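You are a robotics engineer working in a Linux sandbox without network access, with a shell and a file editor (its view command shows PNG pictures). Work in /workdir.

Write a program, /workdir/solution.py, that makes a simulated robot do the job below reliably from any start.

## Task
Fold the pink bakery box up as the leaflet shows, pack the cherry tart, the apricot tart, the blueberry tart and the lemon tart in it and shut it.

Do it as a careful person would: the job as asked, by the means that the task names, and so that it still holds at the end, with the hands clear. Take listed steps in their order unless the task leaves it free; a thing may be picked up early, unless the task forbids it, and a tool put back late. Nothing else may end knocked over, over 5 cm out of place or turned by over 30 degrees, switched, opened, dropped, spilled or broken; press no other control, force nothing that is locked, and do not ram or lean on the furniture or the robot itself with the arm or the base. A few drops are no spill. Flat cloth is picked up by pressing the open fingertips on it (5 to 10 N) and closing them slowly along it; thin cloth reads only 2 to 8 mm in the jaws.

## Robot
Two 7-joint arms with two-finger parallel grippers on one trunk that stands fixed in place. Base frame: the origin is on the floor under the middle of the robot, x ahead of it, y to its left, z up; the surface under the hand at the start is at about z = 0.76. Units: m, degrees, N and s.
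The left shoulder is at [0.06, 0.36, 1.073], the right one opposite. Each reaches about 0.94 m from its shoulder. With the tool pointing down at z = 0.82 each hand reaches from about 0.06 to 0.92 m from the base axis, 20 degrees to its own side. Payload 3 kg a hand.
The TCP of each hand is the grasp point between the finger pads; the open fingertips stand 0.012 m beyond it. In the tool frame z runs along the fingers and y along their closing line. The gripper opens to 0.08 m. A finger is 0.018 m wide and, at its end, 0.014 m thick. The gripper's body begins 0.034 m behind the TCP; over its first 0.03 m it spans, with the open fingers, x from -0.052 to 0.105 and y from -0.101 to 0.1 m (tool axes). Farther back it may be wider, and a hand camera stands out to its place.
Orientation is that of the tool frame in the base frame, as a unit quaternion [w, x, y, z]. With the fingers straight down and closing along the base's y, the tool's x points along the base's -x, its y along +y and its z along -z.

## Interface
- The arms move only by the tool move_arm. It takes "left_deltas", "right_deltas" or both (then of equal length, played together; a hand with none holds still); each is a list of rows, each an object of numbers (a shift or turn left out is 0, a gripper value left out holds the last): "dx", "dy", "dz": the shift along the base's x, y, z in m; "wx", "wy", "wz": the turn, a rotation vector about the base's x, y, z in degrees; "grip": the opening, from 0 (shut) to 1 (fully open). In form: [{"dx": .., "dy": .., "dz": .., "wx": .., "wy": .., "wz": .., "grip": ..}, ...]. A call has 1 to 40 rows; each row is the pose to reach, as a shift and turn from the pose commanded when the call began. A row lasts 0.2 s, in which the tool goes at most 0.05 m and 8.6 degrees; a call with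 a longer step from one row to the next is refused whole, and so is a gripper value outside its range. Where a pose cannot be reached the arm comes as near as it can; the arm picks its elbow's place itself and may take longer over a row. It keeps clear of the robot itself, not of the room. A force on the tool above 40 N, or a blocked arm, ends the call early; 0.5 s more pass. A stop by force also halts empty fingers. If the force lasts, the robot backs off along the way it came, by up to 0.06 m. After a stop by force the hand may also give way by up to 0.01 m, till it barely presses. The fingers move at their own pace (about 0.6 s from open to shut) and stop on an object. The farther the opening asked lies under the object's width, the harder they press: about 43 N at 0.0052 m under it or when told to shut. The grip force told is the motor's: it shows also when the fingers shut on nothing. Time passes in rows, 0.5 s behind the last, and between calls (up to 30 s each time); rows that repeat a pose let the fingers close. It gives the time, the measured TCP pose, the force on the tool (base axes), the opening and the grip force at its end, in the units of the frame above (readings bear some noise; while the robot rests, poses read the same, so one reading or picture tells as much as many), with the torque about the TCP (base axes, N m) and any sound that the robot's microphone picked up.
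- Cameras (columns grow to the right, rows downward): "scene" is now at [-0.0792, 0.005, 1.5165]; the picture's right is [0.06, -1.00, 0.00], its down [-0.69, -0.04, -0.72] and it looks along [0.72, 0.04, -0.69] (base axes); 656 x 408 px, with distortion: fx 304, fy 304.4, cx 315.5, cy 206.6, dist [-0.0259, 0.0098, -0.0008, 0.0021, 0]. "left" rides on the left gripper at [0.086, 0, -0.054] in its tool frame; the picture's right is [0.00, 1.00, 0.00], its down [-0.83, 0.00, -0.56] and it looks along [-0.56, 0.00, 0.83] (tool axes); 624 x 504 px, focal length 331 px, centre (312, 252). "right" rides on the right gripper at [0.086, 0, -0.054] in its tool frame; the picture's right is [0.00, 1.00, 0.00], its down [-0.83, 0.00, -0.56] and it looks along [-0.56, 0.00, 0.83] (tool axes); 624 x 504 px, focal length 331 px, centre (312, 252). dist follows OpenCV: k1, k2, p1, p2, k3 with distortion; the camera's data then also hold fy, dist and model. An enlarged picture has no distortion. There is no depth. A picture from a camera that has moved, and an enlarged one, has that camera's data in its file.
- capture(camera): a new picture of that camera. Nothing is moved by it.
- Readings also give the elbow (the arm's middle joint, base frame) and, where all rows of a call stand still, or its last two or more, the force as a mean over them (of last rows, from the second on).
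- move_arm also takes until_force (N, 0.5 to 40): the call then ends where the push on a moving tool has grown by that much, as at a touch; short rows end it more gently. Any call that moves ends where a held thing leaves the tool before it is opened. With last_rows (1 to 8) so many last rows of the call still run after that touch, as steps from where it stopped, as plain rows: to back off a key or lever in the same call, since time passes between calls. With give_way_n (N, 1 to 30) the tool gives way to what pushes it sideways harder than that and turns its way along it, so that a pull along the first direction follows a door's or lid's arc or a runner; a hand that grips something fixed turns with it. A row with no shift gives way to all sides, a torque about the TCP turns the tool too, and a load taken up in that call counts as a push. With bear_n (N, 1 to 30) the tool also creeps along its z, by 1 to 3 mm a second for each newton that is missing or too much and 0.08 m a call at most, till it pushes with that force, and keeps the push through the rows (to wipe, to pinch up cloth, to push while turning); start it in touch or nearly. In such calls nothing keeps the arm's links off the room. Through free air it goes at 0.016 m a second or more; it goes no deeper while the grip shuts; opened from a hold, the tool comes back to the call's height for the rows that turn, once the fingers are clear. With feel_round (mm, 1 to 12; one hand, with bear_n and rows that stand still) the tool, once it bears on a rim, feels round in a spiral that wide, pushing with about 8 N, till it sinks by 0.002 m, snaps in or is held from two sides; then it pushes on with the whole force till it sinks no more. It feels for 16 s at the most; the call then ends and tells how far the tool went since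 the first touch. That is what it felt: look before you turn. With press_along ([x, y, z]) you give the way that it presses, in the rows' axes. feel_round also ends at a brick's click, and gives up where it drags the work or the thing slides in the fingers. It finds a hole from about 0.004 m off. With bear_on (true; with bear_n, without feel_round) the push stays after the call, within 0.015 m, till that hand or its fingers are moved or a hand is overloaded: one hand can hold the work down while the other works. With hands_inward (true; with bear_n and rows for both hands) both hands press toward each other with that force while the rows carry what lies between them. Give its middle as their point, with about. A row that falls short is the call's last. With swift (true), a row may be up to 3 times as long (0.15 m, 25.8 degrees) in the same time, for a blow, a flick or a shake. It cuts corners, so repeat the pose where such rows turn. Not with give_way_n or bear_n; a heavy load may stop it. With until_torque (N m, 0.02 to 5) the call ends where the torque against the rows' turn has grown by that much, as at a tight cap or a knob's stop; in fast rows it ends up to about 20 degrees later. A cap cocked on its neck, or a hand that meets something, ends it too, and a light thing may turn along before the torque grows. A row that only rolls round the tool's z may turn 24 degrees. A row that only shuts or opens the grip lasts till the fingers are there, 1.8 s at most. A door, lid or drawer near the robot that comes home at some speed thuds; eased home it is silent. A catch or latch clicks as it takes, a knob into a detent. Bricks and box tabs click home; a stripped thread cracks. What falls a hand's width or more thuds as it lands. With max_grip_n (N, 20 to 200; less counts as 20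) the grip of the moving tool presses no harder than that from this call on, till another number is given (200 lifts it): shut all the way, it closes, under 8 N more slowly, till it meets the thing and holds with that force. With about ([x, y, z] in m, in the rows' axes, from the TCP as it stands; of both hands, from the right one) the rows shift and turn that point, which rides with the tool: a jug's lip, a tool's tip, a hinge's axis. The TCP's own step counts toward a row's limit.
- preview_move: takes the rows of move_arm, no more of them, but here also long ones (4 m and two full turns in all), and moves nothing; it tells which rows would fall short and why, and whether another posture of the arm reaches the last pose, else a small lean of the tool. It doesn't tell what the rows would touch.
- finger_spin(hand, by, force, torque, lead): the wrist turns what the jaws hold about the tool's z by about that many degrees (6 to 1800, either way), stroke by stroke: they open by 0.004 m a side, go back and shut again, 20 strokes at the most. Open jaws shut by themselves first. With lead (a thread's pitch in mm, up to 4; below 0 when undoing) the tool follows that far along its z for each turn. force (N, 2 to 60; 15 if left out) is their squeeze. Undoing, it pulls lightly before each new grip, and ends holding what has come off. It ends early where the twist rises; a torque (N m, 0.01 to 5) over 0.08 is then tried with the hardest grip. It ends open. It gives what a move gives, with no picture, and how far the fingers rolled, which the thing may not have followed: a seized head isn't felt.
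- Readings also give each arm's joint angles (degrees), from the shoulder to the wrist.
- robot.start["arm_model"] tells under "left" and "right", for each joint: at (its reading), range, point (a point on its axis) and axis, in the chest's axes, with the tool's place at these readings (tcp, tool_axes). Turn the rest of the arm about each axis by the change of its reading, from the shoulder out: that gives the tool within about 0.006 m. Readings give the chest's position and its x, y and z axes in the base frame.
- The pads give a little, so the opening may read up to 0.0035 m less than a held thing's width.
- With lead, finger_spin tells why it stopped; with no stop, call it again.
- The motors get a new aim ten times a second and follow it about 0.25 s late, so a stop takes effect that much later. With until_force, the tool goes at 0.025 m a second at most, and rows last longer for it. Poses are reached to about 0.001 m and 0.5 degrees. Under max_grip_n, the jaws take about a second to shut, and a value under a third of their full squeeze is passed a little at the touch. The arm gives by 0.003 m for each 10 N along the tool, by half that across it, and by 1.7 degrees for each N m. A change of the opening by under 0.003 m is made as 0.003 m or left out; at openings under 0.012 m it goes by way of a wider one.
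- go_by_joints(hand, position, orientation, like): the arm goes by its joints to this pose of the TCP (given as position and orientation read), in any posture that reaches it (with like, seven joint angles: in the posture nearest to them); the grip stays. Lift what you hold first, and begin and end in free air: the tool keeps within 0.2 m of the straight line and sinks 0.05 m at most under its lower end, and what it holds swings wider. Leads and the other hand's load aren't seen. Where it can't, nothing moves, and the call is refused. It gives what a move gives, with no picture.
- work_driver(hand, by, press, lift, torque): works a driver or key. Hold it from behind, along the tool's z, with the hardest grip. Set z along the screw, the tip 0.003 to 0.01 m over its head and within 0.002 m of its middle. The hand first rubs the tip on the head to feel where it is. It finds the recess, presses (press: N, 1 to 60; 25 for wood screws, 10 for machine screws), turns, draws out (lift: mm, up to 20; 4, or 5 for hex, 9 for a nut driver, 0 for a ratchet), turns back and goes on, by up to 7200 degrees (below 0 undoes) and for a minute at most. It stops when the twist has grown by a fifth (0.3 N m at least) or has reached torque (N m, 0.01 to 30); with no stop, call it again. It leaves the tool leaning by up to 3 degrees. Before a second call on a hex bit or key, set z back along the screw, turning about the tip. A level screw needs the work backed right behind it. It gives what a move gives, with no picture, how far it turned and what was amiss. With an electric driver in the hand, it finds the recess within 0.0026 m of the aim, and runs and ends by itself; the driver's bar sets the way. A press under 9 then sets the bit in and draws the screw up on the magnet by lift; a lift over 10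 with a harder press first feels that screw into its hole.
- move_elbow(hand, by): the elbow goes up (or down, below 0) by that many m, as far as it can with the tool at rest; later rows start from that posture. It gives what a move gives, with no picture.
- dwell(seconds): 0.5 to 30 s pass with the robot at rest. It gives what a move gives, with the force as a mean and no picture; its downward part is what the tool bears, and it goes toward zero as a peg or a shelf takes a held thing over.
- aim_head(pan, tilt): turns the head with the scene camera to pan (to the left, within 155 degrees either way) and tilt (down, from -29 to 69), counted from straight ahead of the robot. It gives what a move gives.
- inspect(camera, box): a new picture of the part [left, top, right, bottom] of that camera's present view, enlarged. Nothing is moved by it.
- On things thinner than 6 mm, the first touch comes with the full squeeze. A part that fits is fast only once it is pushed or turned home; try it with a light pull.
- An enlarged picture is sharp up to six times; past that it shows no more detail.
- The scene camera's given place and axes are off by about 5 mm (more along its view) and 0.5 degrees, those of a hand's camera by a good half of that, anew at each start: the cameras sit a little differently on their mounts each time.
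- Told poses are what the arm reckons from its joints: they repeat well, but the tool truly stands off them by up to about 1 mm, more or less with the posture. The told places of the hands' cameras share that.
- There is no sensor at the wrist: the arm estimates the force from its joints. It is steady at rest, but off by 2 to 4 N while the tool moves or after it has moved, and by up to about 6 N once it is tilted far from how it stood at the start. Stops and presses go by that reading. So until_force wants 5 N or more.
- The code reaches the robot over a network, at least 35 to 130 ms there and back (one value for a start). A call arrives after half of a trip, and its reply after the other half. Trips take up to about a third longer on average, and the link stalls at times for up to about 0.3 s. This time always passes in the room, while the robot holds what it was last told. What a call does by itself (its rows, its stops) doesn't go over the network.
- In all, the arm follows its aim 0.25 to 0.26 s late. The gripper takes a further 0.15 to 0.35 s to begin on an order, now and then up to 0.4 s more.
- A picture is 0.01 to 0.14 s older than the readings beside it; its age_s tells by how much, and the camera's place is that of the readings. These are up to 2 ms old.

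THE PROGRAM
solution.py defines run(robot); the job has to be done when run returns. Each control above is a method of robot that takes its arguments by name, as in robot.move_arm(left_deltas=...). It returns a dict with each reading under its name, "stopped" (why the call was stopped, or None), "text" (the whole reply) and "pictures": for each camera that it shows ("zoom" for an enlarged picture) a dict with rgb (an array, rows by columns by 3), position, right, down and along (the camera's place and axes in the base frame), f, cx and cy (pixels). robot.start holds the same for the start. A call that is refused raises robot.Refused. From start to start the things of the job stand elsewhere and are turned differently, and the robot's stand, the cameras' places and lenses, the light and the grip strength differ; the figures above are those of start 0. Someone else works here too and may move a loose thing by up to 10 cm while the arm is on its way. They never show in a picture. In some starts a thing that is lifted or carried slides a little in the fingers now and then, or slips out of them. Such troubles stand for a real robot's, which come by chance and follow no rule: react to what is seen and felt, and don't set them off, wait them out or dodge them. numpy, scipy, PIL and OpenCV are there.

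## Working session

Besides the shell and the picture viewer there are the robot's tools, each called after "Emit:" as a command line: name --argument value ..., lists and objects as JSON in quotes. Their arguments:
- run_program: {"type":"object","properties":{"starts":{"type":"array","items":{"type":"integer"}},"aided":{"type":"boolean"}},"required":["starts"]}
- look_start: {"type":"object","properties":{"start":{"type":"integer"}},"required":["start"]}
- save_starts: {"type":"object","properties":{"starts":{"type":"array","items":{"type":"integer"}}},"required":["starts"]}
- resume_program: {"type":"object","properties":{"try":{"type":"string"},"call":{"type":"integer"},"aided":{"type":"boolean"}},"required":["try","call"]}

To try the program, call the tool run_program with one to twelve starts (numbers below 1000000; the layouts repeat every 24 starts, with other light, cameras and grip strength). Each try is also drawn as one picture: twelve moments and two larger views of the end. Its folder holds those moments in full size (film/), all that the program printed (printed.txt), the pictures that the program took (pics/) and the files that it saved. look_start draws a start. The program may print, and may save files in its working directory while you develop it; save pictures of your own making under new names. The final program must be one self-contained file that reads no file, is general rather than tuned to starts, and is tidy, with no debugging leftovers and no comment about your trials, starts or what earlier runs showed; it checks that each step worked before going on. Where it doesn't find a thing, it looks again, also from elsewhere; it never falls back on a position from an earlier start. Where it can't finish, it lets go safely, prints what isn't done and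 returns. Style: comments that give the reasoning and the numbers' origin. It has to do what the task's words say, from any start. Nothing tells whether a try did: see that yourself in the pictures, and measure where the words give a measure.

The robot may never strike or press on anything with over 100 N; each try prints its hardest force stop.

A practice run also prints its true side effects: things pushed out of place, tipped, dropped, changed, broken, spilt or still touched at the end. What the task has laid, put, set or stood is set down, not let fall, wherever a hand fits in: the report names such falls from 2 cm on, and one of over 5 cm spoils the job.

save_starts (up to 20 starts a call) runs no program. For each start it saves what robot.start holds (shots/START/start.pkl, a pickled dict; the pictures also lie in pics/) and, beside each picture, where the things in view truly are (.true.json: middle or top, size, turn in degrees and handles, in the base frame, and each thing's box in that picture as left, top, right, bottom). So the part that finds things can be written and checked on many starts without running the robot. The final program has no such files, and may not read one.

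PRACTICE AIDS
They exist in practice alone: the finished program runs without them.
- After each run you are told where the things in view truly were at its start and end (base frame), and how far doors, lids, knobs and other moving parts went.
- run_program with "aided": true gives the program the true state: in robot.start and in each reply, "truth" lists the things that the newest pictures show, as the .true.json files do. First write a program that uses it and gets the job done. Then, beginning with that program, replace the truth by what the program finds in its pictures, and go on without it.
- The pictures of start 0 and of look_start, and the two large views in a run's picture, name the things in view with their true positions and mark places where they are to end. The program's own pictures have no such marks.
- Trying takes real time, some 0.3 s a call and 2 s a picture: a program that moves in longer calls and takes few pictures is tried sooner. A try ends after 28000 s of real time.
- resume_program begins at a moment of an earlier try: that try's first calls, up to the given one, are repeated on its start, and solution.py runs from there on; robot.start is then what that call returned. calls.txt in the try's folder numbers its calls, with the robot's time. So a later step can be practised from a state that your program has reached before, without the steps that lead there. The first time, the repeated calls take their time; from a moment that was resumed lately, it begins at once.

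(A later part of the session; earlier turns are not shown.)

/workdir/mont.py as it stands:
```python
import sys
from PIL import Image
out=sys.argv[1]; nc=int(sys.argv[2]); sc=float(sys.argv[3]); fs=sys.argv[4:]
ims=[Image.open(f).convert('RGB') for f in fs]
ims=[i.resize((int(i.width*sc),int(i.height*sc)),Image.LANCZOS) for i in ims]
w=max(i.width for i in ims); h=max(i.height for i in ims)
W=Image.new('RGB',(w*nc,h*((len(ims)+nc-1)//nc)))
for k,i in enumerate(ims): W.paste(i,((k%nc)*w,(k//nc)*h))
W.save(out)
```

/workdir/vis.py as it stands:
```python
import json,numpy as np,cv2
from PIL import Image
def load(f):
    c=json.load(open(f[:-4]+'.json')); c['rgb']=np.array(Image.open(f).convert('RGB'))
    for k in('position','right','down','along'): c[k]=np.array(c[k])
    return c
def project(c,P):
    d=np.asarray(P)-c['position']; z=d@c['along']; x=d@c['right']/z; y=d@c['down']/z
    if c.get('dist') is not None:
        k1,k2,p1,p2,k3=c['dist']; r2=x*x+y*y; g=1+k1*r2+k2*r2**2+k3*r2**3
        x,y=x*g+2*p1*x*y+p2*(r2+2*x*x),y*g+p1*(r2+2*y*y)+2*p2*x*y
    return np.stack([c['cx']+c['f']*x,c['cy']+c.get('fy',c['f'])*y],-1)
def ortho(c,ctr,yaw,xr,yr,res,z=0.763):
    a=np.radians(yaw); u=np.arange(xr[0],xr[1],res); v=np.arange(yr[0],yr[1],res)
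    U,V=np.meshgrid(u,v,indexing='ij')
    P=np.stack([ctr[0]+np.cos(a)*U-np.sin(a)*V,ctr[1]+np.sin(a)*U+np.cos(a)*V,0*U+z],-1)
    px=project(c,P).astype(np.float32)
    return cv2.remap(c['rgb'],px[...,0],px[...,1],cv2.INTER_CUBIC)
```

View /workdir/pics/a.png

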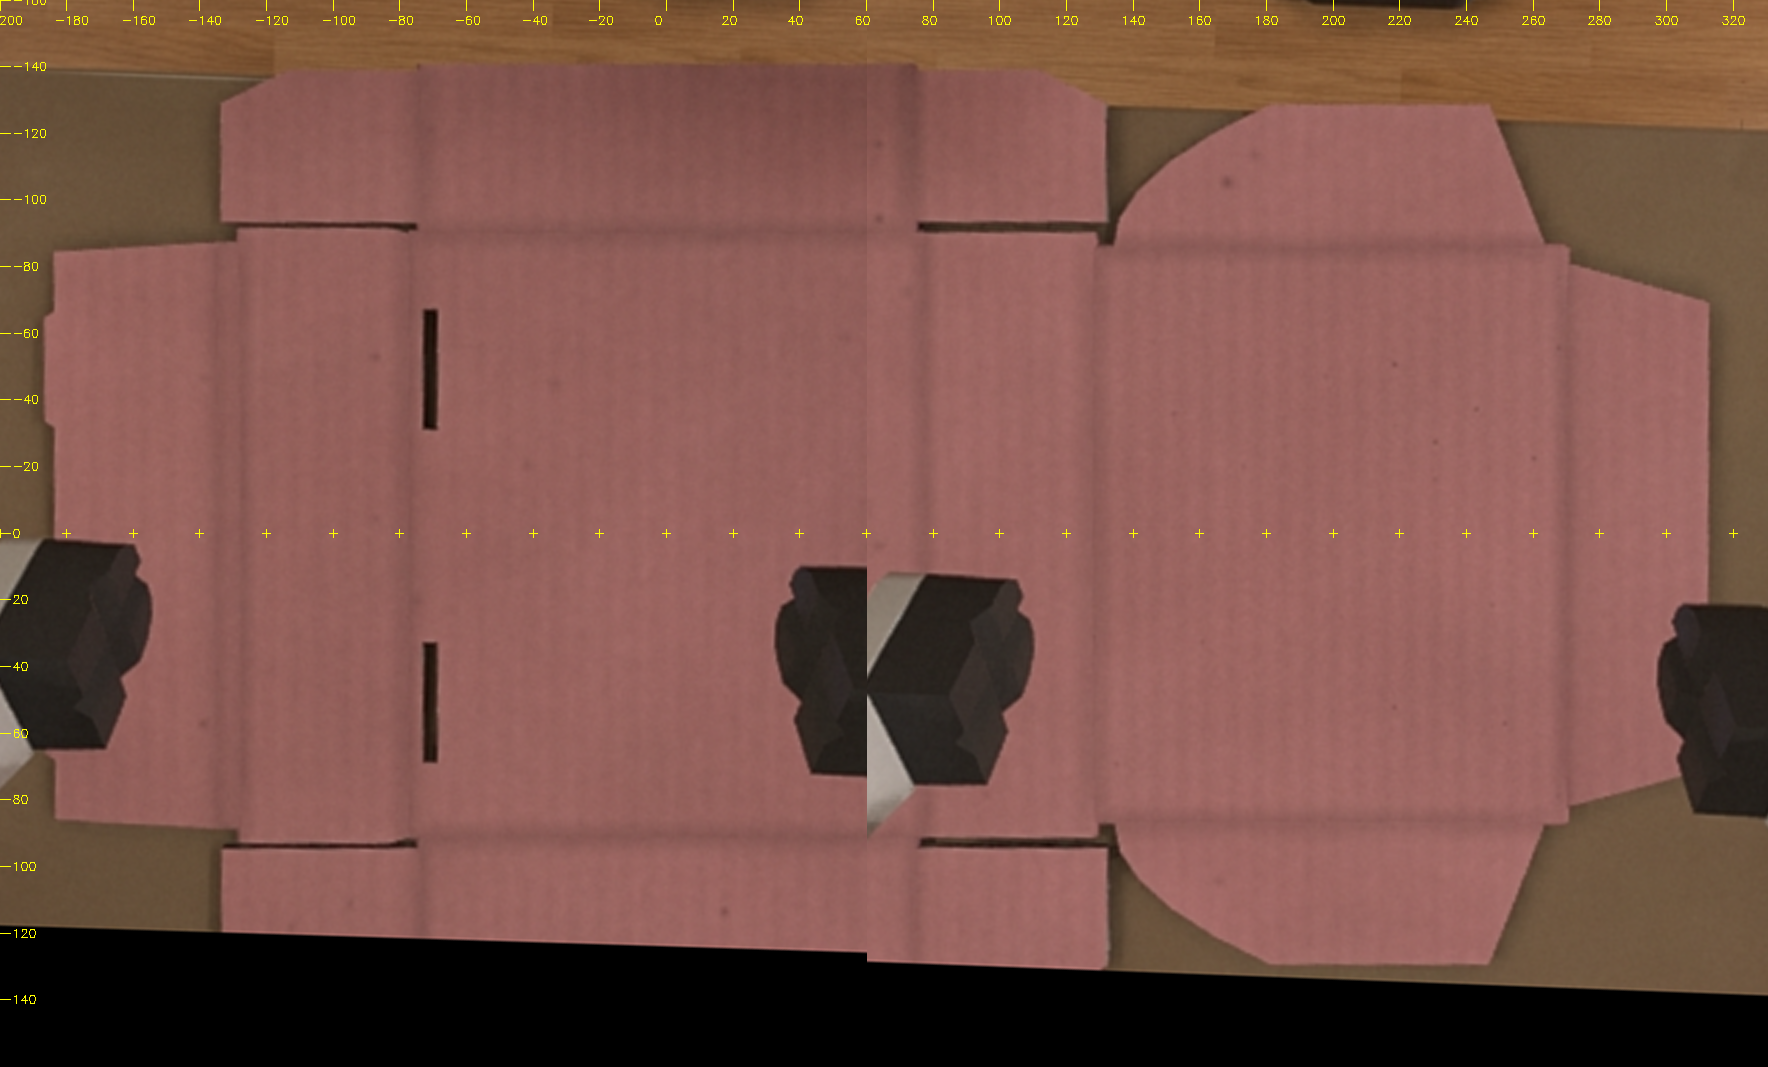

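View /workdir/runs/004_start0/film.png

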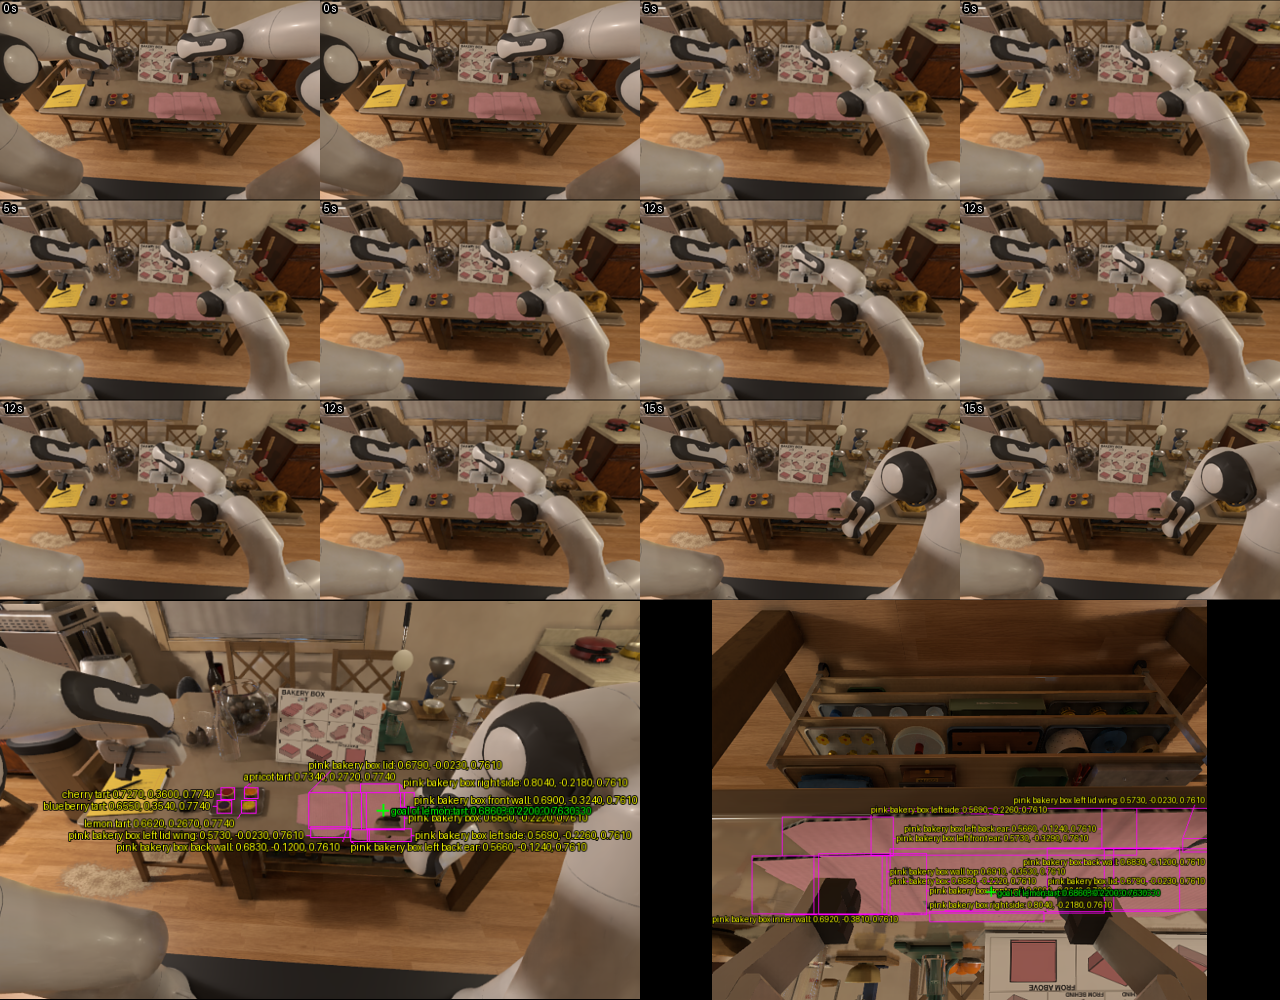

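```bash
cd /workdir
cat > kin.py <<'E'
import numpy as np, pickle
from scipy.spatial.transform import Rotation as Rot
def rv(v): return Rot.from_rotvec(np.radians(v)).as_matrix()
DOWN=np.diag([-1.,1,-1])
class Arm:
    def __init__(s,start,h):
        m=start['arm_model'][h]; s.at=np.radians(m['at']); s.lo,s.hi=np.radians(m['range']).T
        s.pt=np.array(m['point'])+np.array(start['chest position']); s.ax=np.array(m['axis']); s.ax/=np.linalg.norm(s.ax,axis=1)[:,None]
        s.tcp=np.array(m['tcp'])+np.array(start['chest position']); s.R=Rot.from_matrix(np.array(m['tool_axes']).T).as_matrix()
        s.K=[np.array([[0,-a[2],a[1]],[a[2],0,-a[0]],[-a[1],a[0],0]]) for a in s.ax]; s.K2=[k@k for k in s.K]
    def fk(s,q):
        R=np.eye(3); t=np.zeros(3); P=np.empty((7,3)); A=np.empty((7,3))
        for i in range(7):
            P[i]=R@s.pt[i]+t; A[i]=R@s.ax[i]; d=q[i]-s.at[i]
            Ri=np.eye(3)+np.sin(d)*s.K[i]+(1-np.cos(d))*s.K2[i]
            t=t+R@(s.pt[i]-Ri@s.pt[i]); R=R@Ri
        return R@s.tcp+t,R@s.R,P,A
    def ik(s,p,R,q,it=60,margin=0.05,ref=None):
        q=q.copy()
        for _ in range(it):
            p0,R0,P,A=s.fk(q); E=R@R0.T
            w=Rot.from_matrix(E).as_rotvec()
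            e=np.r_[p-p0,0.3*w]
            if np.abs(e).max()<2e-4 and ref is None: break
            J=np.vstack([np.cross(A,p0-P).T,0.3*A.T])
            free=np.ones(7,bool)
            for _ in range(2):
                Jf=J*free; Ji=Jf.T@np.linalg.inv(Jf@Jf.T+3e-4*np.eye(6)); dq=Ji@e
                if ref is not None: dq+= (np.eye(7)-Ji@Jf)@((ref-q)*free)*0.2
                bad=((q+dq>s.hi-margin)&(dq>0))|((q+dq<s.lo+margin)&(dq<0))
                if not (bad&((q>s.hi-margin-1e-6)|(q<s.lo+margin+1e-6))).any(): break
                free&=~bad
            dq*=min(1,0.4/np.abs(dq).max()); q=np.clip(q+dq,s.lo+margin,s.hi-margin)
        p0,R0,P,A=s.fk(q)
        return q,np.linalg.norm(p-p0)+0.3*np.linalg.norm(Rot.from_matrix(R@R0.T).as_rotvec())
if __name__=='__main__':
    st=pickle.load(open('shots/0/start.pkl','rb')); a=Arm(st,'right'); l=Arm(st,'left')
    print(a.fk(np.radians([13.6, 46.0, 4.2, 46.7, 7.7, 119.8, 19.1]))[:2])
    # left arm reach at the table for tilts
    for tilt in (0,20,40,55):
        out=[]
        for x in (0.55,0.6,0.65,0.7,0.75):
            y=0.1
            while True:
                d=np.array([x-0.06,y-0.36,0]); az=np.degrees(np.arctan2(d[1],d[0]))
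                q,e=l.ik(np.array([x,y,0.775]),rv([0,0,az])@rv([0,-tilt,0])@DOWN,np.radians([-az,60,0,70,0,50,0]),it=100)
                if e>1e-3: break
                y-=0.01
            out.append(round(y+0.01,2))
        print(tilt,out)
E
python3 kin.py
cat > lib.py <<'E'
import numpy as np, pickle
from scipy.spatial.transform import Rotation as Rot
np.set_printoptions(precision=4,suppress=True,linewidth=200)
def q2R(q): return Rot.from_quat([q[1],q[2],q[3],q[0]]).as_matrix()
def R2q(R):
    q=Rot.from_matrix(R).as_quat(); return [float(q[3]),float(q[0]),float(q[1]),float(q[2])]
DOWN=np.diag([-1.,1,-1])
def rv(*v): return Rot.from_rotvec(np.radians(np.array(v,float).ravel())).as_matrix()
def V(*a): return np.array(a,float)
KEYS='dx dy dz wx wy wz'.split()
class B:
    def __init__(s,robot):
        s.r=robot; s.last=robot.start; s.T={}; s.upd(robot.start); s.cmd={}
        if 'left_position' not in s.last: s.last=robot.dwell(seconds=0.5)
        for h in('left','right'): s.cmd[h]=s.pose(h)
    def upd(s,r):
        t=r.get('truth')
        if t:
            for x in (t['things'] if isinstance(t,dict) else t): s.T[x['name'].replace('pink bakery box','').strip() or 'box']=x
    def pose(s,h): return np.array(s.last[h+'_position']), q2R(s.last[h+'_orientation'])
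    def rows(s,h,way,step=0.04,turn=8):
        p0,R0=s.cmd[h]; pp,Rp=p0,R0; rows=[]
        for w in way:
            p,R=np.array(w[0],float),w[1]; g=w[2] if len(w)>2 else None
            d=Rot.from_matrix(R@Rp.T).as_rotvec()
            n=int(max(1,np.ceil(np.linalg.norm(p-pp)/step-1e-6),np.ceil(np.degrees(np.linalg.norm(d))/turn-1e-6)))
            for i in range(1,n+1):
                rows.append((pp+(p-pp)*i/n,Rot.from_rotvec(d*i/n).as_matrix()@Rp,g))
            pp,Rp=p,R
        return rows
    def path(s,h,way,step=0.04,turn=8,**kw):
        rows=s.rows(h,way,step,turn)
        while rows:
            p0,R0=s.cmd[h]; k=0; out=[]
            for p,R,g in rows[:40]:
                w=np.degrees(Rot.from_matrix(R@R0.T).as_rotvec())
                if np.linalg.norm(w)>170: break
                r=dict(zip(KEYS,map(float,np.r_[p-p0,w])))
                if g is not None: r['grip']=float(g)
                out.append(r)
            s.last=s.r.move_arm(**{h+'_deltas':out},**kw); s.upd(s.last)
            s.cmd[h]=rows[len(out)-1][:2]; rows=rows[len(out):]
            extra=[l for l in s.last['text'].split('\n') if not l.startswith(('t:','left_','right_','chest','head','left joints','right joints','truth'))]
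            if extra: print('   >>',extra)
            if s.last['stopped'] or 'out of reach' in s.last['text'] or 'bear_n' in kw or 'give_way_n' in kw:
                s.cmd[h]=s.pose(h)
                if s.last['stopped']: break
        return s.last
    def go(s,h,p,R=None,grip=None,**kw): return s.path(h,[(p,s.cmd[h][1] if R is None else R,grip)],**kw)
    def rel(s,h,d,grip=None,**kw): return s.go(h,s.cmd[h][0]+np.array(d),None,grip,**kw)
    def joints(s,h,p,R,like=None):
        kw={} if like is None else {'like':[float(x) for x in like]}
        s.last=s.r.go_by_joints(hand=h,position=[float(x) for x in p],orientation=R2q(R),**kw); s.cmd[h]=(np.array(p,float),R)
        if s.last['stopped']: print('joints stopped',s.last['stopped']); s.cmd[h]=s.pose(h)
    def show(s,h,tag=''):
        r=s.last; print(tag,h,'t',r['t'],'p',r[h+'_position'],'F',r[h+'_force'],'M',r[h+'_torque'],'op',r[h+'_opening'],r[h+'_grasp_force'],'q',[round(x) for x in r[h+'_joint angles']])
    def state(s,tag='',size=0.2,ctr=None):
        if ctr is None: ctr=s.T['box']['centre']
        if not hasattr(s,'sc'): s.sc=s.r.capture(camera='scene')['pictures']['scene']
        c=s.sc; d=np.array(ctr)+V(0,0,0.03)-c['position']; z=d@c['along']; x=c['cx']+c['f']*(d@c['right'])/z; y=c['cy']+c['f']*(d@c['down'])/z; w=c['f']*size/z
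        r=s.r.inspect(camera='scene',box=[int(x-w),int(y-w*.62),int(x+w),int(y+w*.62)]); old=s.T; s.T={}; s.upd(r); new=s.T; s.T={**old,**new}
        ab=lambda k:''.join(w[0] for w in k.split()) if ' ' in k else k
        print(tag,'|',(new['box']['centre'],new['box']['yaw'],new['box']['tilt']) if 'box' in new else None,' '.join(f"{ab(k)}={v['now']:.0f}" for k,v in sorted(new.items()) if 'now' in v and 'measure' not in k))
E
cat > mk.sh <<'E'
#!/bin/sh
cat /workdir/lib.py "$@" > /workdir/solution.py
E
chmod +x mk.sh; mkdir -p ex; cat > ex/e1.py <<'E'
def run(robot):
    b=B(robot)
    b.state('start',0.35,V(0.68,-0.15,0.76))
    # look at the left hand with the scene camera, in several turns
    b.go('right',[0.45,-0.5,1.05],DOWN)
    robot.aim_head(pan=0,tilt=20)
    c=robot.capture(camera='scene')['pictures']['scene']
    for yaw,g in ((0,1),(90,1),(0,0),(90,0),(180,0)):
        b.go('left',[0.42,0.05,1.25],rv(0,25,0)@rv(0,0,-yaw)@DOWN,g); b.rel('left',[0,0,0]); b.show('left'); print(b.last['left_orientation'])
        d=b.pose('left')[0]+V(0.02,0,0.04)-c['position']; z=d@c['along']; x=c['cx']+c['f']*(d@c['right'])/z; y=c['cy']+c['f']*(d@c['down'])/z; w=c['f']*0.13/z
        robot.inspect(camera='scene',box=[int(x-w),int(y-w*.62),int(x+w),int(y+w*.62)])
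E
./mk.sh ex/e1.py
```

```text
(array([ 0.66050312, -0.1511928 ,  1.08011168]), array([[-0.82906973, -0.00228109, -0.55914057],
       [-0.00364294,  0.99999249,  0.00132198],
       [ 0.55913335,  0.00313292, -0.82907182]]))
0 [-0.27, -0.23, -0.18, -0.12, -0.04]
20 [-0.34, -0.31, -0.26, -0.21, -0.15]
40 [0.11, 0.11, -0.31, -0.26, -0.2]
55 [0.11, 0.11, 0.11, 0.11, 0.11]
```

Emit:
run_program --starts '[0]' --aided true

```text
start 0: the program ran to its end; ended at 25 s after 20 calls; force stops 0; side effects: none; picture: runs/005_start0/film.png
truly, at the start (base frame, m): pink bakery box middle [0.686, -0.222, 0.761], turned 2.0 degrees; cherry tart middle [0.727, 0.36, 0.774], turned -85.0 degrees; pink bakery box inside top [0.686, -0.22, 0.763], turned 2.0 degrees; apricot tart middle [0.734, 0.272, 0.774], turned -62.0 degrees; blueberry tart middle [0.655, 0.354, 0.774], turned -39.0 degrees; lemon tart middle [0.662, 0.267, 0.774], turned -16.0 degrees; measure button middle [0.657, 0.497, 0.789], slid to -0.0 (shut 0.0, open 0.003); tin tart tray middle [0.695, 0.313, 0.766], turned -85.0 degrees; laser measure middle [0.675, 0.5, 0.773], turned 8.0 degrees; pink bakery box left back ear middle [0.566, -0.124, 0.761], turned to 0.0 degrees (shut 90.0, open 0.0); pink bakery box left side middle [0.569, -0.226, 0.761], turned to -0.0 degrees (shut 90.0, open 0.0); pink bakery box left lid wing middle [0.573, -0.023, 0.761], turned to 0.0 degrees (shut 90.0, open 0.0); pink bakery box back wall middle [0.683, -0.12, 0.761], turned to -0.0 degrees (shut 90.0, open 0.0); pink bakery box lid middle [0.679, -0.023, 0.761], turned to 0.0 degrees (shut 90.0, open 0.0); pink bakery box left front ear middle [0.573, -0.329, 0.761], turned to -0.0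 degrees (shut 90.0, open 0.0); pink bakery box lid flap middle [0.676, 0.07, 0.761], turned to 0.0 degrees (shut 90.0, open 0.0)
truly, at the end (base frame, m): pink bakery box middle [0.686, -0.222, 0.761], turned 2.0 degrees; cherry tart middle [0.727, 0.36, 0.774], turned -85.0 degrees; pink bakery box inside top [0.686, -0.22, 0.763], turned 2.0 degrees; apricot tart middle [0.734, 0.272, 0.774], turned -62.0 degrees; blueberry tart middle [0.655, 0.354, 0.774], turned -39.0 degrees; lemon tart middle [0.662, 0.267, 0.774], turned -16.0 degrees; pink bakery box left front ear middle [0.573, -0.329, 0.761], turned to -0.0 degrees (shut 90.0, open 0.0); pink bakery box inner wall middle [0.692, -0.381, 0.761], turned to -0.0 degrees (shut 90.0, open 0.0); pink bakery box wall top middle [0.691, -0.353, 0.761], turned to -0.0 degrees (shut 90.0, open 0.0); pink bakery box front wall middle [0.69, -0.324, 0.761], turned to -0.0 degrees (shut 90.0, open 0.0); pink bakery box left side middle [0.569, -0.226, 0.761], turned to -0.0 degrees (shut 90.0, open 0.0)
truly, parts that move: measure button slides from 0 (shut) to 3 (open) mm: -0 at the start, -0 to -0 on the way, -0 at the end; pink bakery box left back ear turns from 90 (shut) to 0 (open) degrees: 0 at the start, 0 to 0 on the way, 0 at the end; pink bakery box left side turns from 90 (shut) to 0 (open) degrees: -0 at the start, -0 to -0 on the way, -0 at the end; pink bakery box left lid wing turns from 90 (shut) to 0 (open) degrees: 0 at the start, 0 to 0 on the way, 0 at the end; pink bakery box back wall turns from 90 (shut) to 0 (open) degrees: -0 at the start, -0 to -0 on the way, -0 at the end; pink bakery box lid turns from 90 (shut) to 0 (open) degrees: 0 at the start, 0 to 0 on the way, 0 at the end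; pink bakery box left front ear turns from 90 (shut) to 0 (open) degrees: -0 at the start, -0 to -0 on the way, -0 at the end; pink bakery box lid flap turns from 90 (shut) to 0 (open) degrees: 0 at the start, 0 to 0 on the way, 0 at the end
start | ([0.686, -0.222, 0.761], 2.0, 0) bw=-0 lbe=0 lfe=-0 llw=0 ls=-0 lid=0 lf=0
 left t 8.2 p [0.4199, 0.0506, 1.2501] F [0.5, -1.3, 0.6] M [-0.09, 0.06, -0.28] op 0.0799 0.1 q [16, -1, 18, 92, 15, 110, 36]
[-0.217, -0.001, 0.976, 0.002]
 left t 12.2 p [0.4201, 0.0502, 1.2503] F [1.0, -1.2, 1.2] M [0.07, -0.09, -0.42] op 0.0799 0.0 q [17, -1, 17, 92, 15, 110, -54]
[-0.154, 0.691, 0.69, -0.154]
 left t 16.3 p [0.42, 0.0501, 1.2502] F [1.2, -1.7, 0.9] M [-0.02, -0.21, -0.45] op 0.0 32.4 q [16, -1, 18, 92, 15, 110, 36]
[-0.215, 0.002, 0.977, -0.002]
 left t 20.4 p [0.4203, 0.0503, 1.2503] F [1.2, -1.6, 1.0] M [0.08, -0.04, -0.27] op 0.0 33.4 q [17, -1, 17, 92, 15, 110, -54]
[-0.154, 0.69, 0.69, -0.154]
 left t 24.4 p [0.4203, 0.0502, 1.25] F [-0.3, -1.0, 0.8] M [0.05, -0.2, -0.34] op 0.0 33.0 q [18, -1, 16, 92, 15, 110, -144]
[0.0, 0.976, 0.001, -0.216]
```

```bash
cd /workdir; python3 mont.py pics/a.png 3 1 runs/005_start0/pics/*_zoom.png
```

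```text
(no output)
```

View /workdir/pics/a.png

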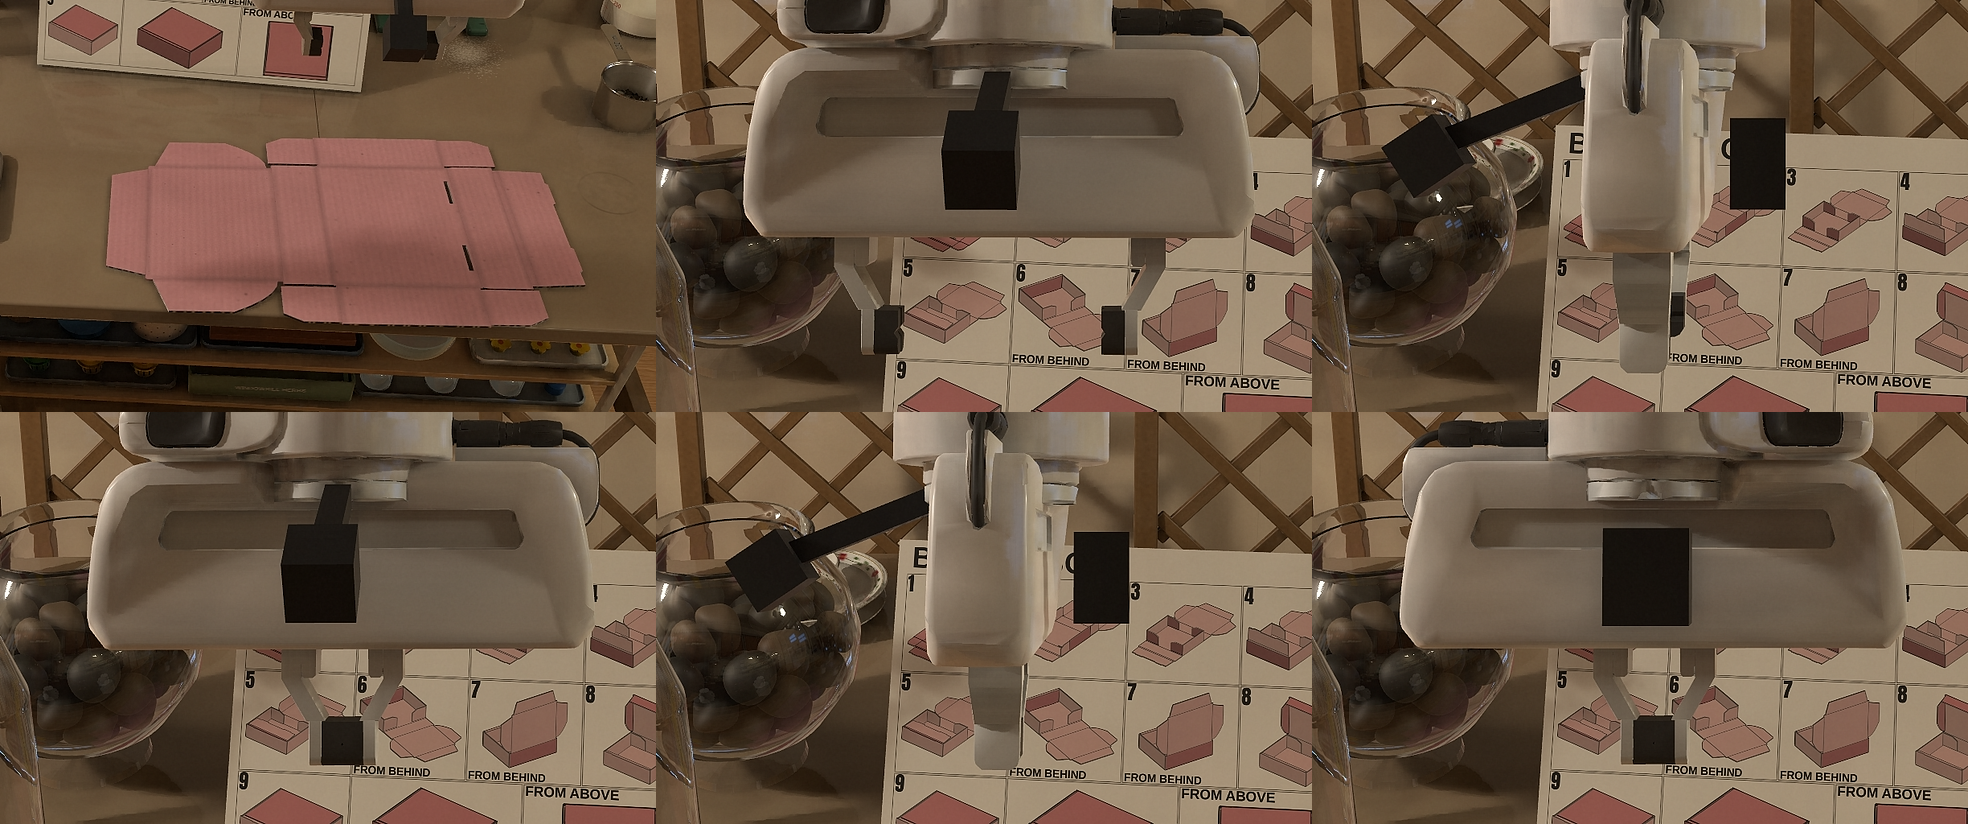

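```bash
cd /workdir
cat > feas.py <<'E'
from kin import *
st=pickle.load(open('/workdir/shots/0/start.pkl','rb')); ARM={h:Arm(st,h) for h in('left','right')}
def frame(z,y):
    z=np.array(z,float); z/=np.linalg.norm(z); y=np.array(y,float); y-=z*(y@z); y/=np.linalg.norm(y); return np.column_stack([np.cross(y,z),y,z])
def follow(h,poses,n=12,seed=0):
    a=ARM[h]; rng=np.random.default_rng(seed); out=[]
    for k in range(n):
        q=rng.uniform(np.radians([-60,0,-90,30,-160,0,-200]),np.radians([60,90,90,150,160,170,110]))
        qs=[]
        for p,R in poses:
            q,e=a.ik(p,R,q,it=40 if qs else 100)
            if e>2e-3 or (qs and np.abs(q-qs[-1]).max()>0.7): break
            qs.append(q)
        if qs: 
            Q=np.array(qs); out.append((len(qs),round(np.degrees(min((Q-a.lo).min(),(a.hi-Q).min()))),np.degrees(Q[0]).round().tolist(),np.degrees(Q[-1]).round().tolist()))
    return sorted(out,reverse=True)
if __name__=='__main__':
    H=np.array([0.57,-0.22,0.7613])
    for phi in(-50,-25,0,25,50):
      for sg in(1,-1):
        R0=frame([np.cos(np.radians(phi)),np.sin(np.radians(phi)),0],[0,0,sg])
        poses=[(H+rv([0,t,0])@np.array([-0.04,0,0]),rv([0,t,0])@R0) for t in range(0,121,10)]
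        print(phi,sg,follow('right',poses)[:2])
E
time python3 feas.py
```

```text
-50 1 [(11, 3, [30.0, 51.0, 11.0, 121.0, -94.0, 98.0, -99.0], [-20.0, 64.0, 59.0, 101.0, -78.0, 107.0, -206.0]), (11, 3, [12.0, 56.0, 29.0, 122.0, -105.0, 112.0, -101.0], [-20.0, 63.0, 59.0, 101.0, -78.0, 107.0, -206.0])]
-50 -1 [(13, 41, [73.0, 56.0, -29.0, 122.0, -71.0, 68.0, 78.0], [34.0, 50.0, -9.0, 90.0, -27.0, 87.0, -66.0]), (13, 35, [85.0, 64.0, -41.0, 123.0, -61.0, 58.0, 73.0], [40.0, 51.0, -16.0, 90.0, -22.0, 85.0, -69.0])]
-25 1 [(11, 3, [-23.0, 70.0, 44.0, 140.0, -161.0, 125.0, -122.0], [-43.0, 85.0, 81.0, 110.0, -90.0, 107.0, -206.0]), (10, 4, [-1.0, 54.0, 32.0, 138.0, -137.0, 113.0, -104.0], [-27.0, 43.0, 51.0, 119.0, -66.0, 65.0, -205.0])]
-25 -1 [(13, 26, [-2.0, 55.0, 33.0, 138.0, -138.0, 114.0, 76.0], [-19.0, 59.0, 50.0, 92.0, -49.0, 93.0, -49.0]), (13, 22, [74.0, 54.0, -30.0, 133.0, -102.0, 67.0, 97.0], [24.0, 44.0, -5.0, 95.0, -12.0, 77.0, -71.0])]
0 1 [(8, 8, [31.0, 44.0, -1.0, 145.0, -150.0, 97.0, -85.0], [41.0, 36.0, -34.0, 117.0, -129.0, -18.0, -121.0]), (8, 8, [24.0, 44.0, 4.0, 145.0, -153.0, 99.0, -88.0], [46.0, 37.0, -40.0, 120.0, -117.0, -19.0, -132.0])]
0 -1 [(8, 3, [76.0, 56.0, -33.0, 141.0, -130.0, 76.0, 116.0], [34.0, 35.0, -20.0, 112.0, -161.0, -16.0, 91.0]), (7, 6, [15.0, 45.0, 10.0, 145.0, -158.0, 102.0, 87.0], [11.0, 26.0, -0.0, 129.0, -130.0, 7.0, 49.0])]
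25 1 [(9, 3, [132.0, -62.0, -143.0, 143.0, 136.0, 77.0, -125.0], [147.0, -52.0, -129.0, 106.0, 151.0, -27.0, -67.0]), (9, 3, [-33.0, 53.0, 28.0, 144.0, 143.0, 87.0, -116.0], [-33.0, 52.0, 51.0, 106.0, 151.0, -27.0, -67.0])]
25 -1 [(9, 3, [3.0, 44.0, 4.0, 146.0, 161.0, 99.0, 84.0], [-34.0, 53.0, 52.0, 106.0, 148.0, -27.0, 116.0]), (9, 3, [-7.0, 46.0, 12.0, 146.0, 156.0, 97.0, 78.0], [-34.0, 53.0, 52.0, 106.0, 148.0, -27.0, 116.0])]
50 1 [(13, 34, [-18.0, 46.0, 12.0, 137.0, 121.0, 84.0, -97.0], [-7.0, 41.0, 8.0, 108.0, 49.0, 69.0, 70.0]), (13, 34, [-23.0, 47.0, 16.0, 137.0, 119.0, 82.0, -98.0], [-10.0, 41.0, 12.0, 109.0, 47.0, 67.0, 71.0])]
50 -1 [(8, 3, [13.0, 46.0, -13.0, 140.0, 134.0, 100.0, 93.0], [-60.0, 86.0, 75.0, 111.0, 128.0, -30.0, 104.0]), (3, 3, [37.0, 53.0, -30.0, 141.0, 148.0, 112.0, 105.0], [25.0, 38.0, -22.0, 143.0, 134.0, 86.0, 116.0])]
real	0m2.042s
user	0m2.186s
sys	0m0.020s
```

```bash
cd /workdir; cat >> lib.py <<'E'
def frame(z,y):
    z=np.array(z,float); z/=np.linalg.norm(z); y=np.array(y,float); y-=z*(y@z); y/=np.linalg.norm(y); return np.column_stack([np.cross(y,z),y,z])
def boxframe(b):
    t=b.T['box']; return V(*t['centre'][:2],0.7613),rv(0,0,t['yaw'])
E
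cat > ex/e2.py <<'E'
def run(robot):
    b=B(robot); C,Rb=boxframe(b)
    b.go('right',C+V(0,0.05,0.04),DOWN,0); b.show('right')
    b.rel('right',[0,0,-0.04],until_force=6); b.show('right','touch')
    b.path('right',[(b.cmd['right'][0]+V(-0.03,0,0),DOWN)],step=0.004,bear_n=6); b.show('right','dragged')
    b.rel('right',[0,0,0.15],0.3)
    b.state('dragged',0.3); C,Rb=boxframe(b)
    H=C+Rb@V(-0.0915,0,0); ax=Rb[:,1]
    R0=Rb@frame([np.cos(np.radians(30)),-np.sin(np.radians(30)),0],[0,0,-1])
    P=lambda t,r=0.043:(H+rv(ax*t)@Rb@V(-r,0,0),rv(ax*t)@R0)
    b.go('right',[0.45,-0.22,0.95],DOWN)
    b.joints('right',P(0,0.12)[0],R0,[60,52,-20,135,-105,75,90]); b.show('right')
    a=0
    for T in (20,45,90,110):
        b.path('right',[P(a,0.08),P(a)],step=0.02); b.show('right','at')
        b.path('right',[(*P(a),0)]*5,max_grip_n=20); b.show('right','grip')
        b.path('right',[P(t) for t in np.linspace(a,T,12)]); b.show('right','folded')
        b.state(f'held {T}',0.2)
        b.path('right',[(*P(T),0.7)]*4)
        b.path('right',[P(T,0.1)],step=0.02)
        b.state(f'free {T}',0.2)
        robot.dwell(seconds=10)
        b.state(f'later {T}',0.2)
        a=b.T['left side']['now']; C,Rb=boxframe(b); H=C+Rb@V(-0.0915,0,0); ax=Rb[:,1]
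        b.path('right',[(*P(a,0.1),0.3)])
E
./mk.sh ex/e2.py
```

```text
(no output)
```

Emit:
run_program --starts '[0]' --aided true

```text
start 0: the program ran to its end; ended at 109 s after 48 calls; force stops 0; side effects: none; picture: runs/006_start0/film.png
truly, at the start (base frame, m): pink bakery box middle [0.686, -0.222, 0.761], turned 2.0 degrees; cherry tart middle [0.727, 0.36, 0.774], turned -85.0 degrees; pink bakery box inside top [0.686, -0.22, 0.763], turned 2.0 degrees; apricot tart middle [0.734, 0.272, 0.774], turned -62.0 degrees; blueberry tart middle [0.655, 0.354, 0.774], turned -39.0 degrees; lemon tart middle [0.662, 0.267, 0.774], turned -16.0 degrees; measure button middle [0.657, 0.497, 0.789], slid to -0.0 (shut 0.0, open 0.003); tin tart tray middle [0.695, 0.313, 0.766], turned -85.0 degrees; laser measure middle [0.675, 0.5, 0.773], turned 8.0 degrees; pink bakery box left back ear middle [0.566, -0.124, 0.761], turned to 0.0 degrees (shut 90.0, open 0.0); pink bakery box left side middle [0.569, -0.226, 0.761], turned to -0.0 degrees (shut 90.0, open 0.0); pink bakery box left lid wing middle [0.573, -0.023, 0.761], turned to 0.0 degrees (shut 90.0, open 0.0); pink bakery box back wall middle [0.683, -0.12, 0.761], turned to -0.0 degrees (shut 90.0, open 0.0); pink bakery box lid middle [0.679, -0.023, 0.761], turned to 0.0 degrees (shut 90.0, open 0.0); pink bakery box left front ear middle [0.573, -0.329, 0.761], turned to -0.0 degrees (shut 90.0, open 0.0); pink bakery box lid flap middle [0.676, 0.07, 0.761], turned to 0.0 degrees (shut 90.0, open 0.0)
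truly, at the end (base frame, m): pink bakery box middle [0.717, -0.209, 0.762], turned 9.0 degrees; cherry tart middle [0.727, 0.36, 0.774], turned -85.0 degrees; pink bakery box inside top [0.716, -0.207, 0.763], turned 9.0 degrees; apricot tart middle [0.734, 0.272, 0.774], turned -62.0 degrees; blueberry tart middle [0.655, 0.354, 0.774], turned -39.0 degrees; lemon tart middle [0.662, 0.267, 0.774], turned -16.0 degrees; pink bakery box left side middle [0.611, -0.225, 0.782], turned to 54.5 degrees (shut 90.0, open 0.0); pink bakery box left front ear middle [0.627, -0.326, 0.782], turned to -0.0 degrees (shut 90.0, open 0.0); pink bakery box left back ear middle [0.596, -0.124, 0.782], turned to 0.0 degrees (shut 90.0, open 0.0); pink bakery box front wall middle [0.732, -0.31, 0.762], turned to 0.1 degrees (shut 90.0, open 0.0); pink bakery box back wall middle [0.701, -0.108, 0.762], turned to -0.0 degrees (shut 90.0, open 0.0); pink bakery box wall top middle [0.736, -0.338, 0.762], turned to -0.0 degrees (shut 90.0, open 0.0); pink bakery box left lid wing middle [0.581, -0.024, 0.762], turned to 0.0 degrees (shut 90.0, open 0.0); pink bakery box inner wall middle [0.74, -0.367, 0.762], turned to -0.0 degrees (shut 90.0, open 0.0); pink bakery box lid middle [0.687, -0.012, 0.762], turned to -0.0 degrees (shut 90.0, open 0.0); measure button middle [0.657, 0.497, 0.789], slid to -0.0 (shut 0.0, open 0.003)
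truly, parts that move: measure button slides from 0 (shut) to 3 (open) mm: -0 at the start, -0 to -0 on the way, -0 at the end; pink bakery box left back ear turns from 90 (shut) to 0 (open) degrees: 0 at the start, 0 to 0 on the way, 0 at the end; pink bakery box left side turns from 90 (shut) to 0 (open) degrees: -0 at the start, -0.1 to 109.3 on the way, 54.5 at the end; pink bakery box left lid wing turns from 90 (shut) to 0 (open) degrees: 0 at the start, 0 to 0 on the way, 0 at the end; pink bakery box back wall turns from 90 (shut) to 0 (open) degrees: -0 at the start, -0.1 to 0.1 on the way, -0 at the end; pink bakery box lid turns from 90 (shut) to 0 (open) degrees: 0 at the start, 0 to 0 on the way, -0 at the end; pink bakery box left front ear turns from 90 (shut) to 0 (open) degrees: -0 at the start, -0 to -0 on the way, -0 at the end; pink bakery box lid flap turns from 90 (shut) to 0 (open) degrees: 0 at the start, 0 to 0 on the way, 0 at the end
0.15, -0.25] op 0.0029 22.4 q [54, 36, -18, 138, -110, 60, 76]
held 20 | ([0.663, -0.221, 0.762], 3.0, 1) bw=0 fw=0 iw=-0 lbe=0 lfe=0 llw=0 ls=18 lid=-0 rs=1 wt=-0
free 20 | ([0.663, -0.22, 0.762], 2.0, 0) bw=-0 fw=0 iw=-0 lbe=0 lfe=0 llw=0 ls=3 lid=0 wt=-0
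later 20 | ([0.663, -0.22, 0.762], 2.0, 0) bw=-0 fw=0 iw=-0 lbe=0 lfe=0 llw=0 ls=3 lid=0 wt=-0
at right t 38.2 p [0.5292, -0.2248, 0.7641] F [-1.5, -4.3, 4.0] M [-0.23, 0.18, 0.17] op 0.0239 0.0 q [58, 46, -18, 134, -106, 75, 91]
grip right t 41.6 p [0.5285, -0.2245, 0.7638] F [0.1, -3.3, 4.3] M [-0.1, 0.24, -0.05] op 0.0029 22.0 q [58, 46, -17, 134, -106, 75, 90]
folded right t 44.6 p [0.5418, -0.2235, 0.7925] F [-0.4, -1.0, 2.8] M [-0.08, -0.11, -0.42] op 0.0029 22.1 q [46, 28, -20, 136, -98, 39, 42]
held 45 | ([0.665, -0.22, 0.762], 2.0, 1) bw=0 fw=0 iw=-0 lbe=0 lfe=0 llw=0 ls=43 lid=0 rs=1 wt=-0
free 45 | ([0.674, -0.219, 0.762], 3.0, 0) bw=-0 fw=0 iw=-0 lbe=0 lfe=-0 llw=0 ls=18 lid=0 wt=-0
later 45 | ([0.674, -0.219, 0.762], 3.0, 0) bw=-0 fw=0 iw=-0 lbe=0 lfe=-0 llw=0 ls=18 lid=0 wt=-0
at right t 61.6 p [0.5393, -0.2268, 0.7755] F [-10.2, -3.3, 9.5] M [-0.2, 0.27, -0.08] op 0.0232 0.1 q [53, 37, -18, 136, -110, 61, 76]
grip right t 64.8 p [0.5392, -0.2257, 0.775] F [-9.5, -3.7, 7.4] M [0.11, 0.23, -0.08] op 0.0029 21.8 q [53, 37, -18, 136, -110, 61, 76]
folded right t 67.8 p [0.5836, -0.2233, 0.8067] F [-1.4, 0.2, 8.3] M [-0.21, -0.32, -0.13] op 0.0029 21.9 q [25, 30, -4, 119, -38, 48, -41]
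held 90 | ([0.676, -0.219, 0.761], 3.0, 0) bw=0 fw=0 iw=-0 lbe=0 lfe=-0 llw=0 ls=89 lid=-0 rs=1 wt=-0
free 90 | ([0.694, -0.215, 0.761], 5.0, 0) bw=0 fw=0 iw=-0 lbe=0 lfe=-0 llw=0 ls=44 lid=-0 rs=1 wt=-0
later 90 | ([0.694, -0.215, 0.761], 5.0, 0) bw=0 fw=0 iw=-0 lbe=0 lfe=-0 llw=0 ls=44 lid=-0 rs=1 wt=-0
at right t 85.8 p [0.5724, -0.2258, 0.7907] F [-0.5, -2.1, 3.9] M [0.08, 0.05, 0.09] op 0.0241 0.1 q [37, 30, -13, 131, -100, 41, 39]
grip right t 88.8 p [0.5723, -0.2259, 0.7911] F [0.5, -1.8, 3.9] M [0.09, 0.13, -0.01] op 0.0029 22.1 q [37, 30, -13, 131, -100, 41, 39]
folded right t 92.0 p [0.6172, -0.2221, 0.802] F [0.6, -1.8, 6.3] M [0.36, -0.46, -0.11] op 0.0029 22.0 q [18, 42, 5, 97, -30, 72, -61]
held 110 | ([0.694, -0.214, 0.762], 5.0, 0) bw=0 fw=0 iw=-0 lbe=0 lfe=-0 llw=0 ls=109 lid=-0 rs=1 wt=-0
free 110 | ([0.717, -0.209, 0.762], 9.0, 0) bw=-0 fw=0 iw=-0 lbe=0 lfe=-0 llw=0 ls=54 lid=-0 rs=1 wt=-0
later 110 | ([0.717, -0.209, 0.762], 9.0, 0) bw=-0 fw=0 iw=-0 lbe=0 lfe=-0 llw=0 ls=54 lid=-0 rs=1 wt=-0
```

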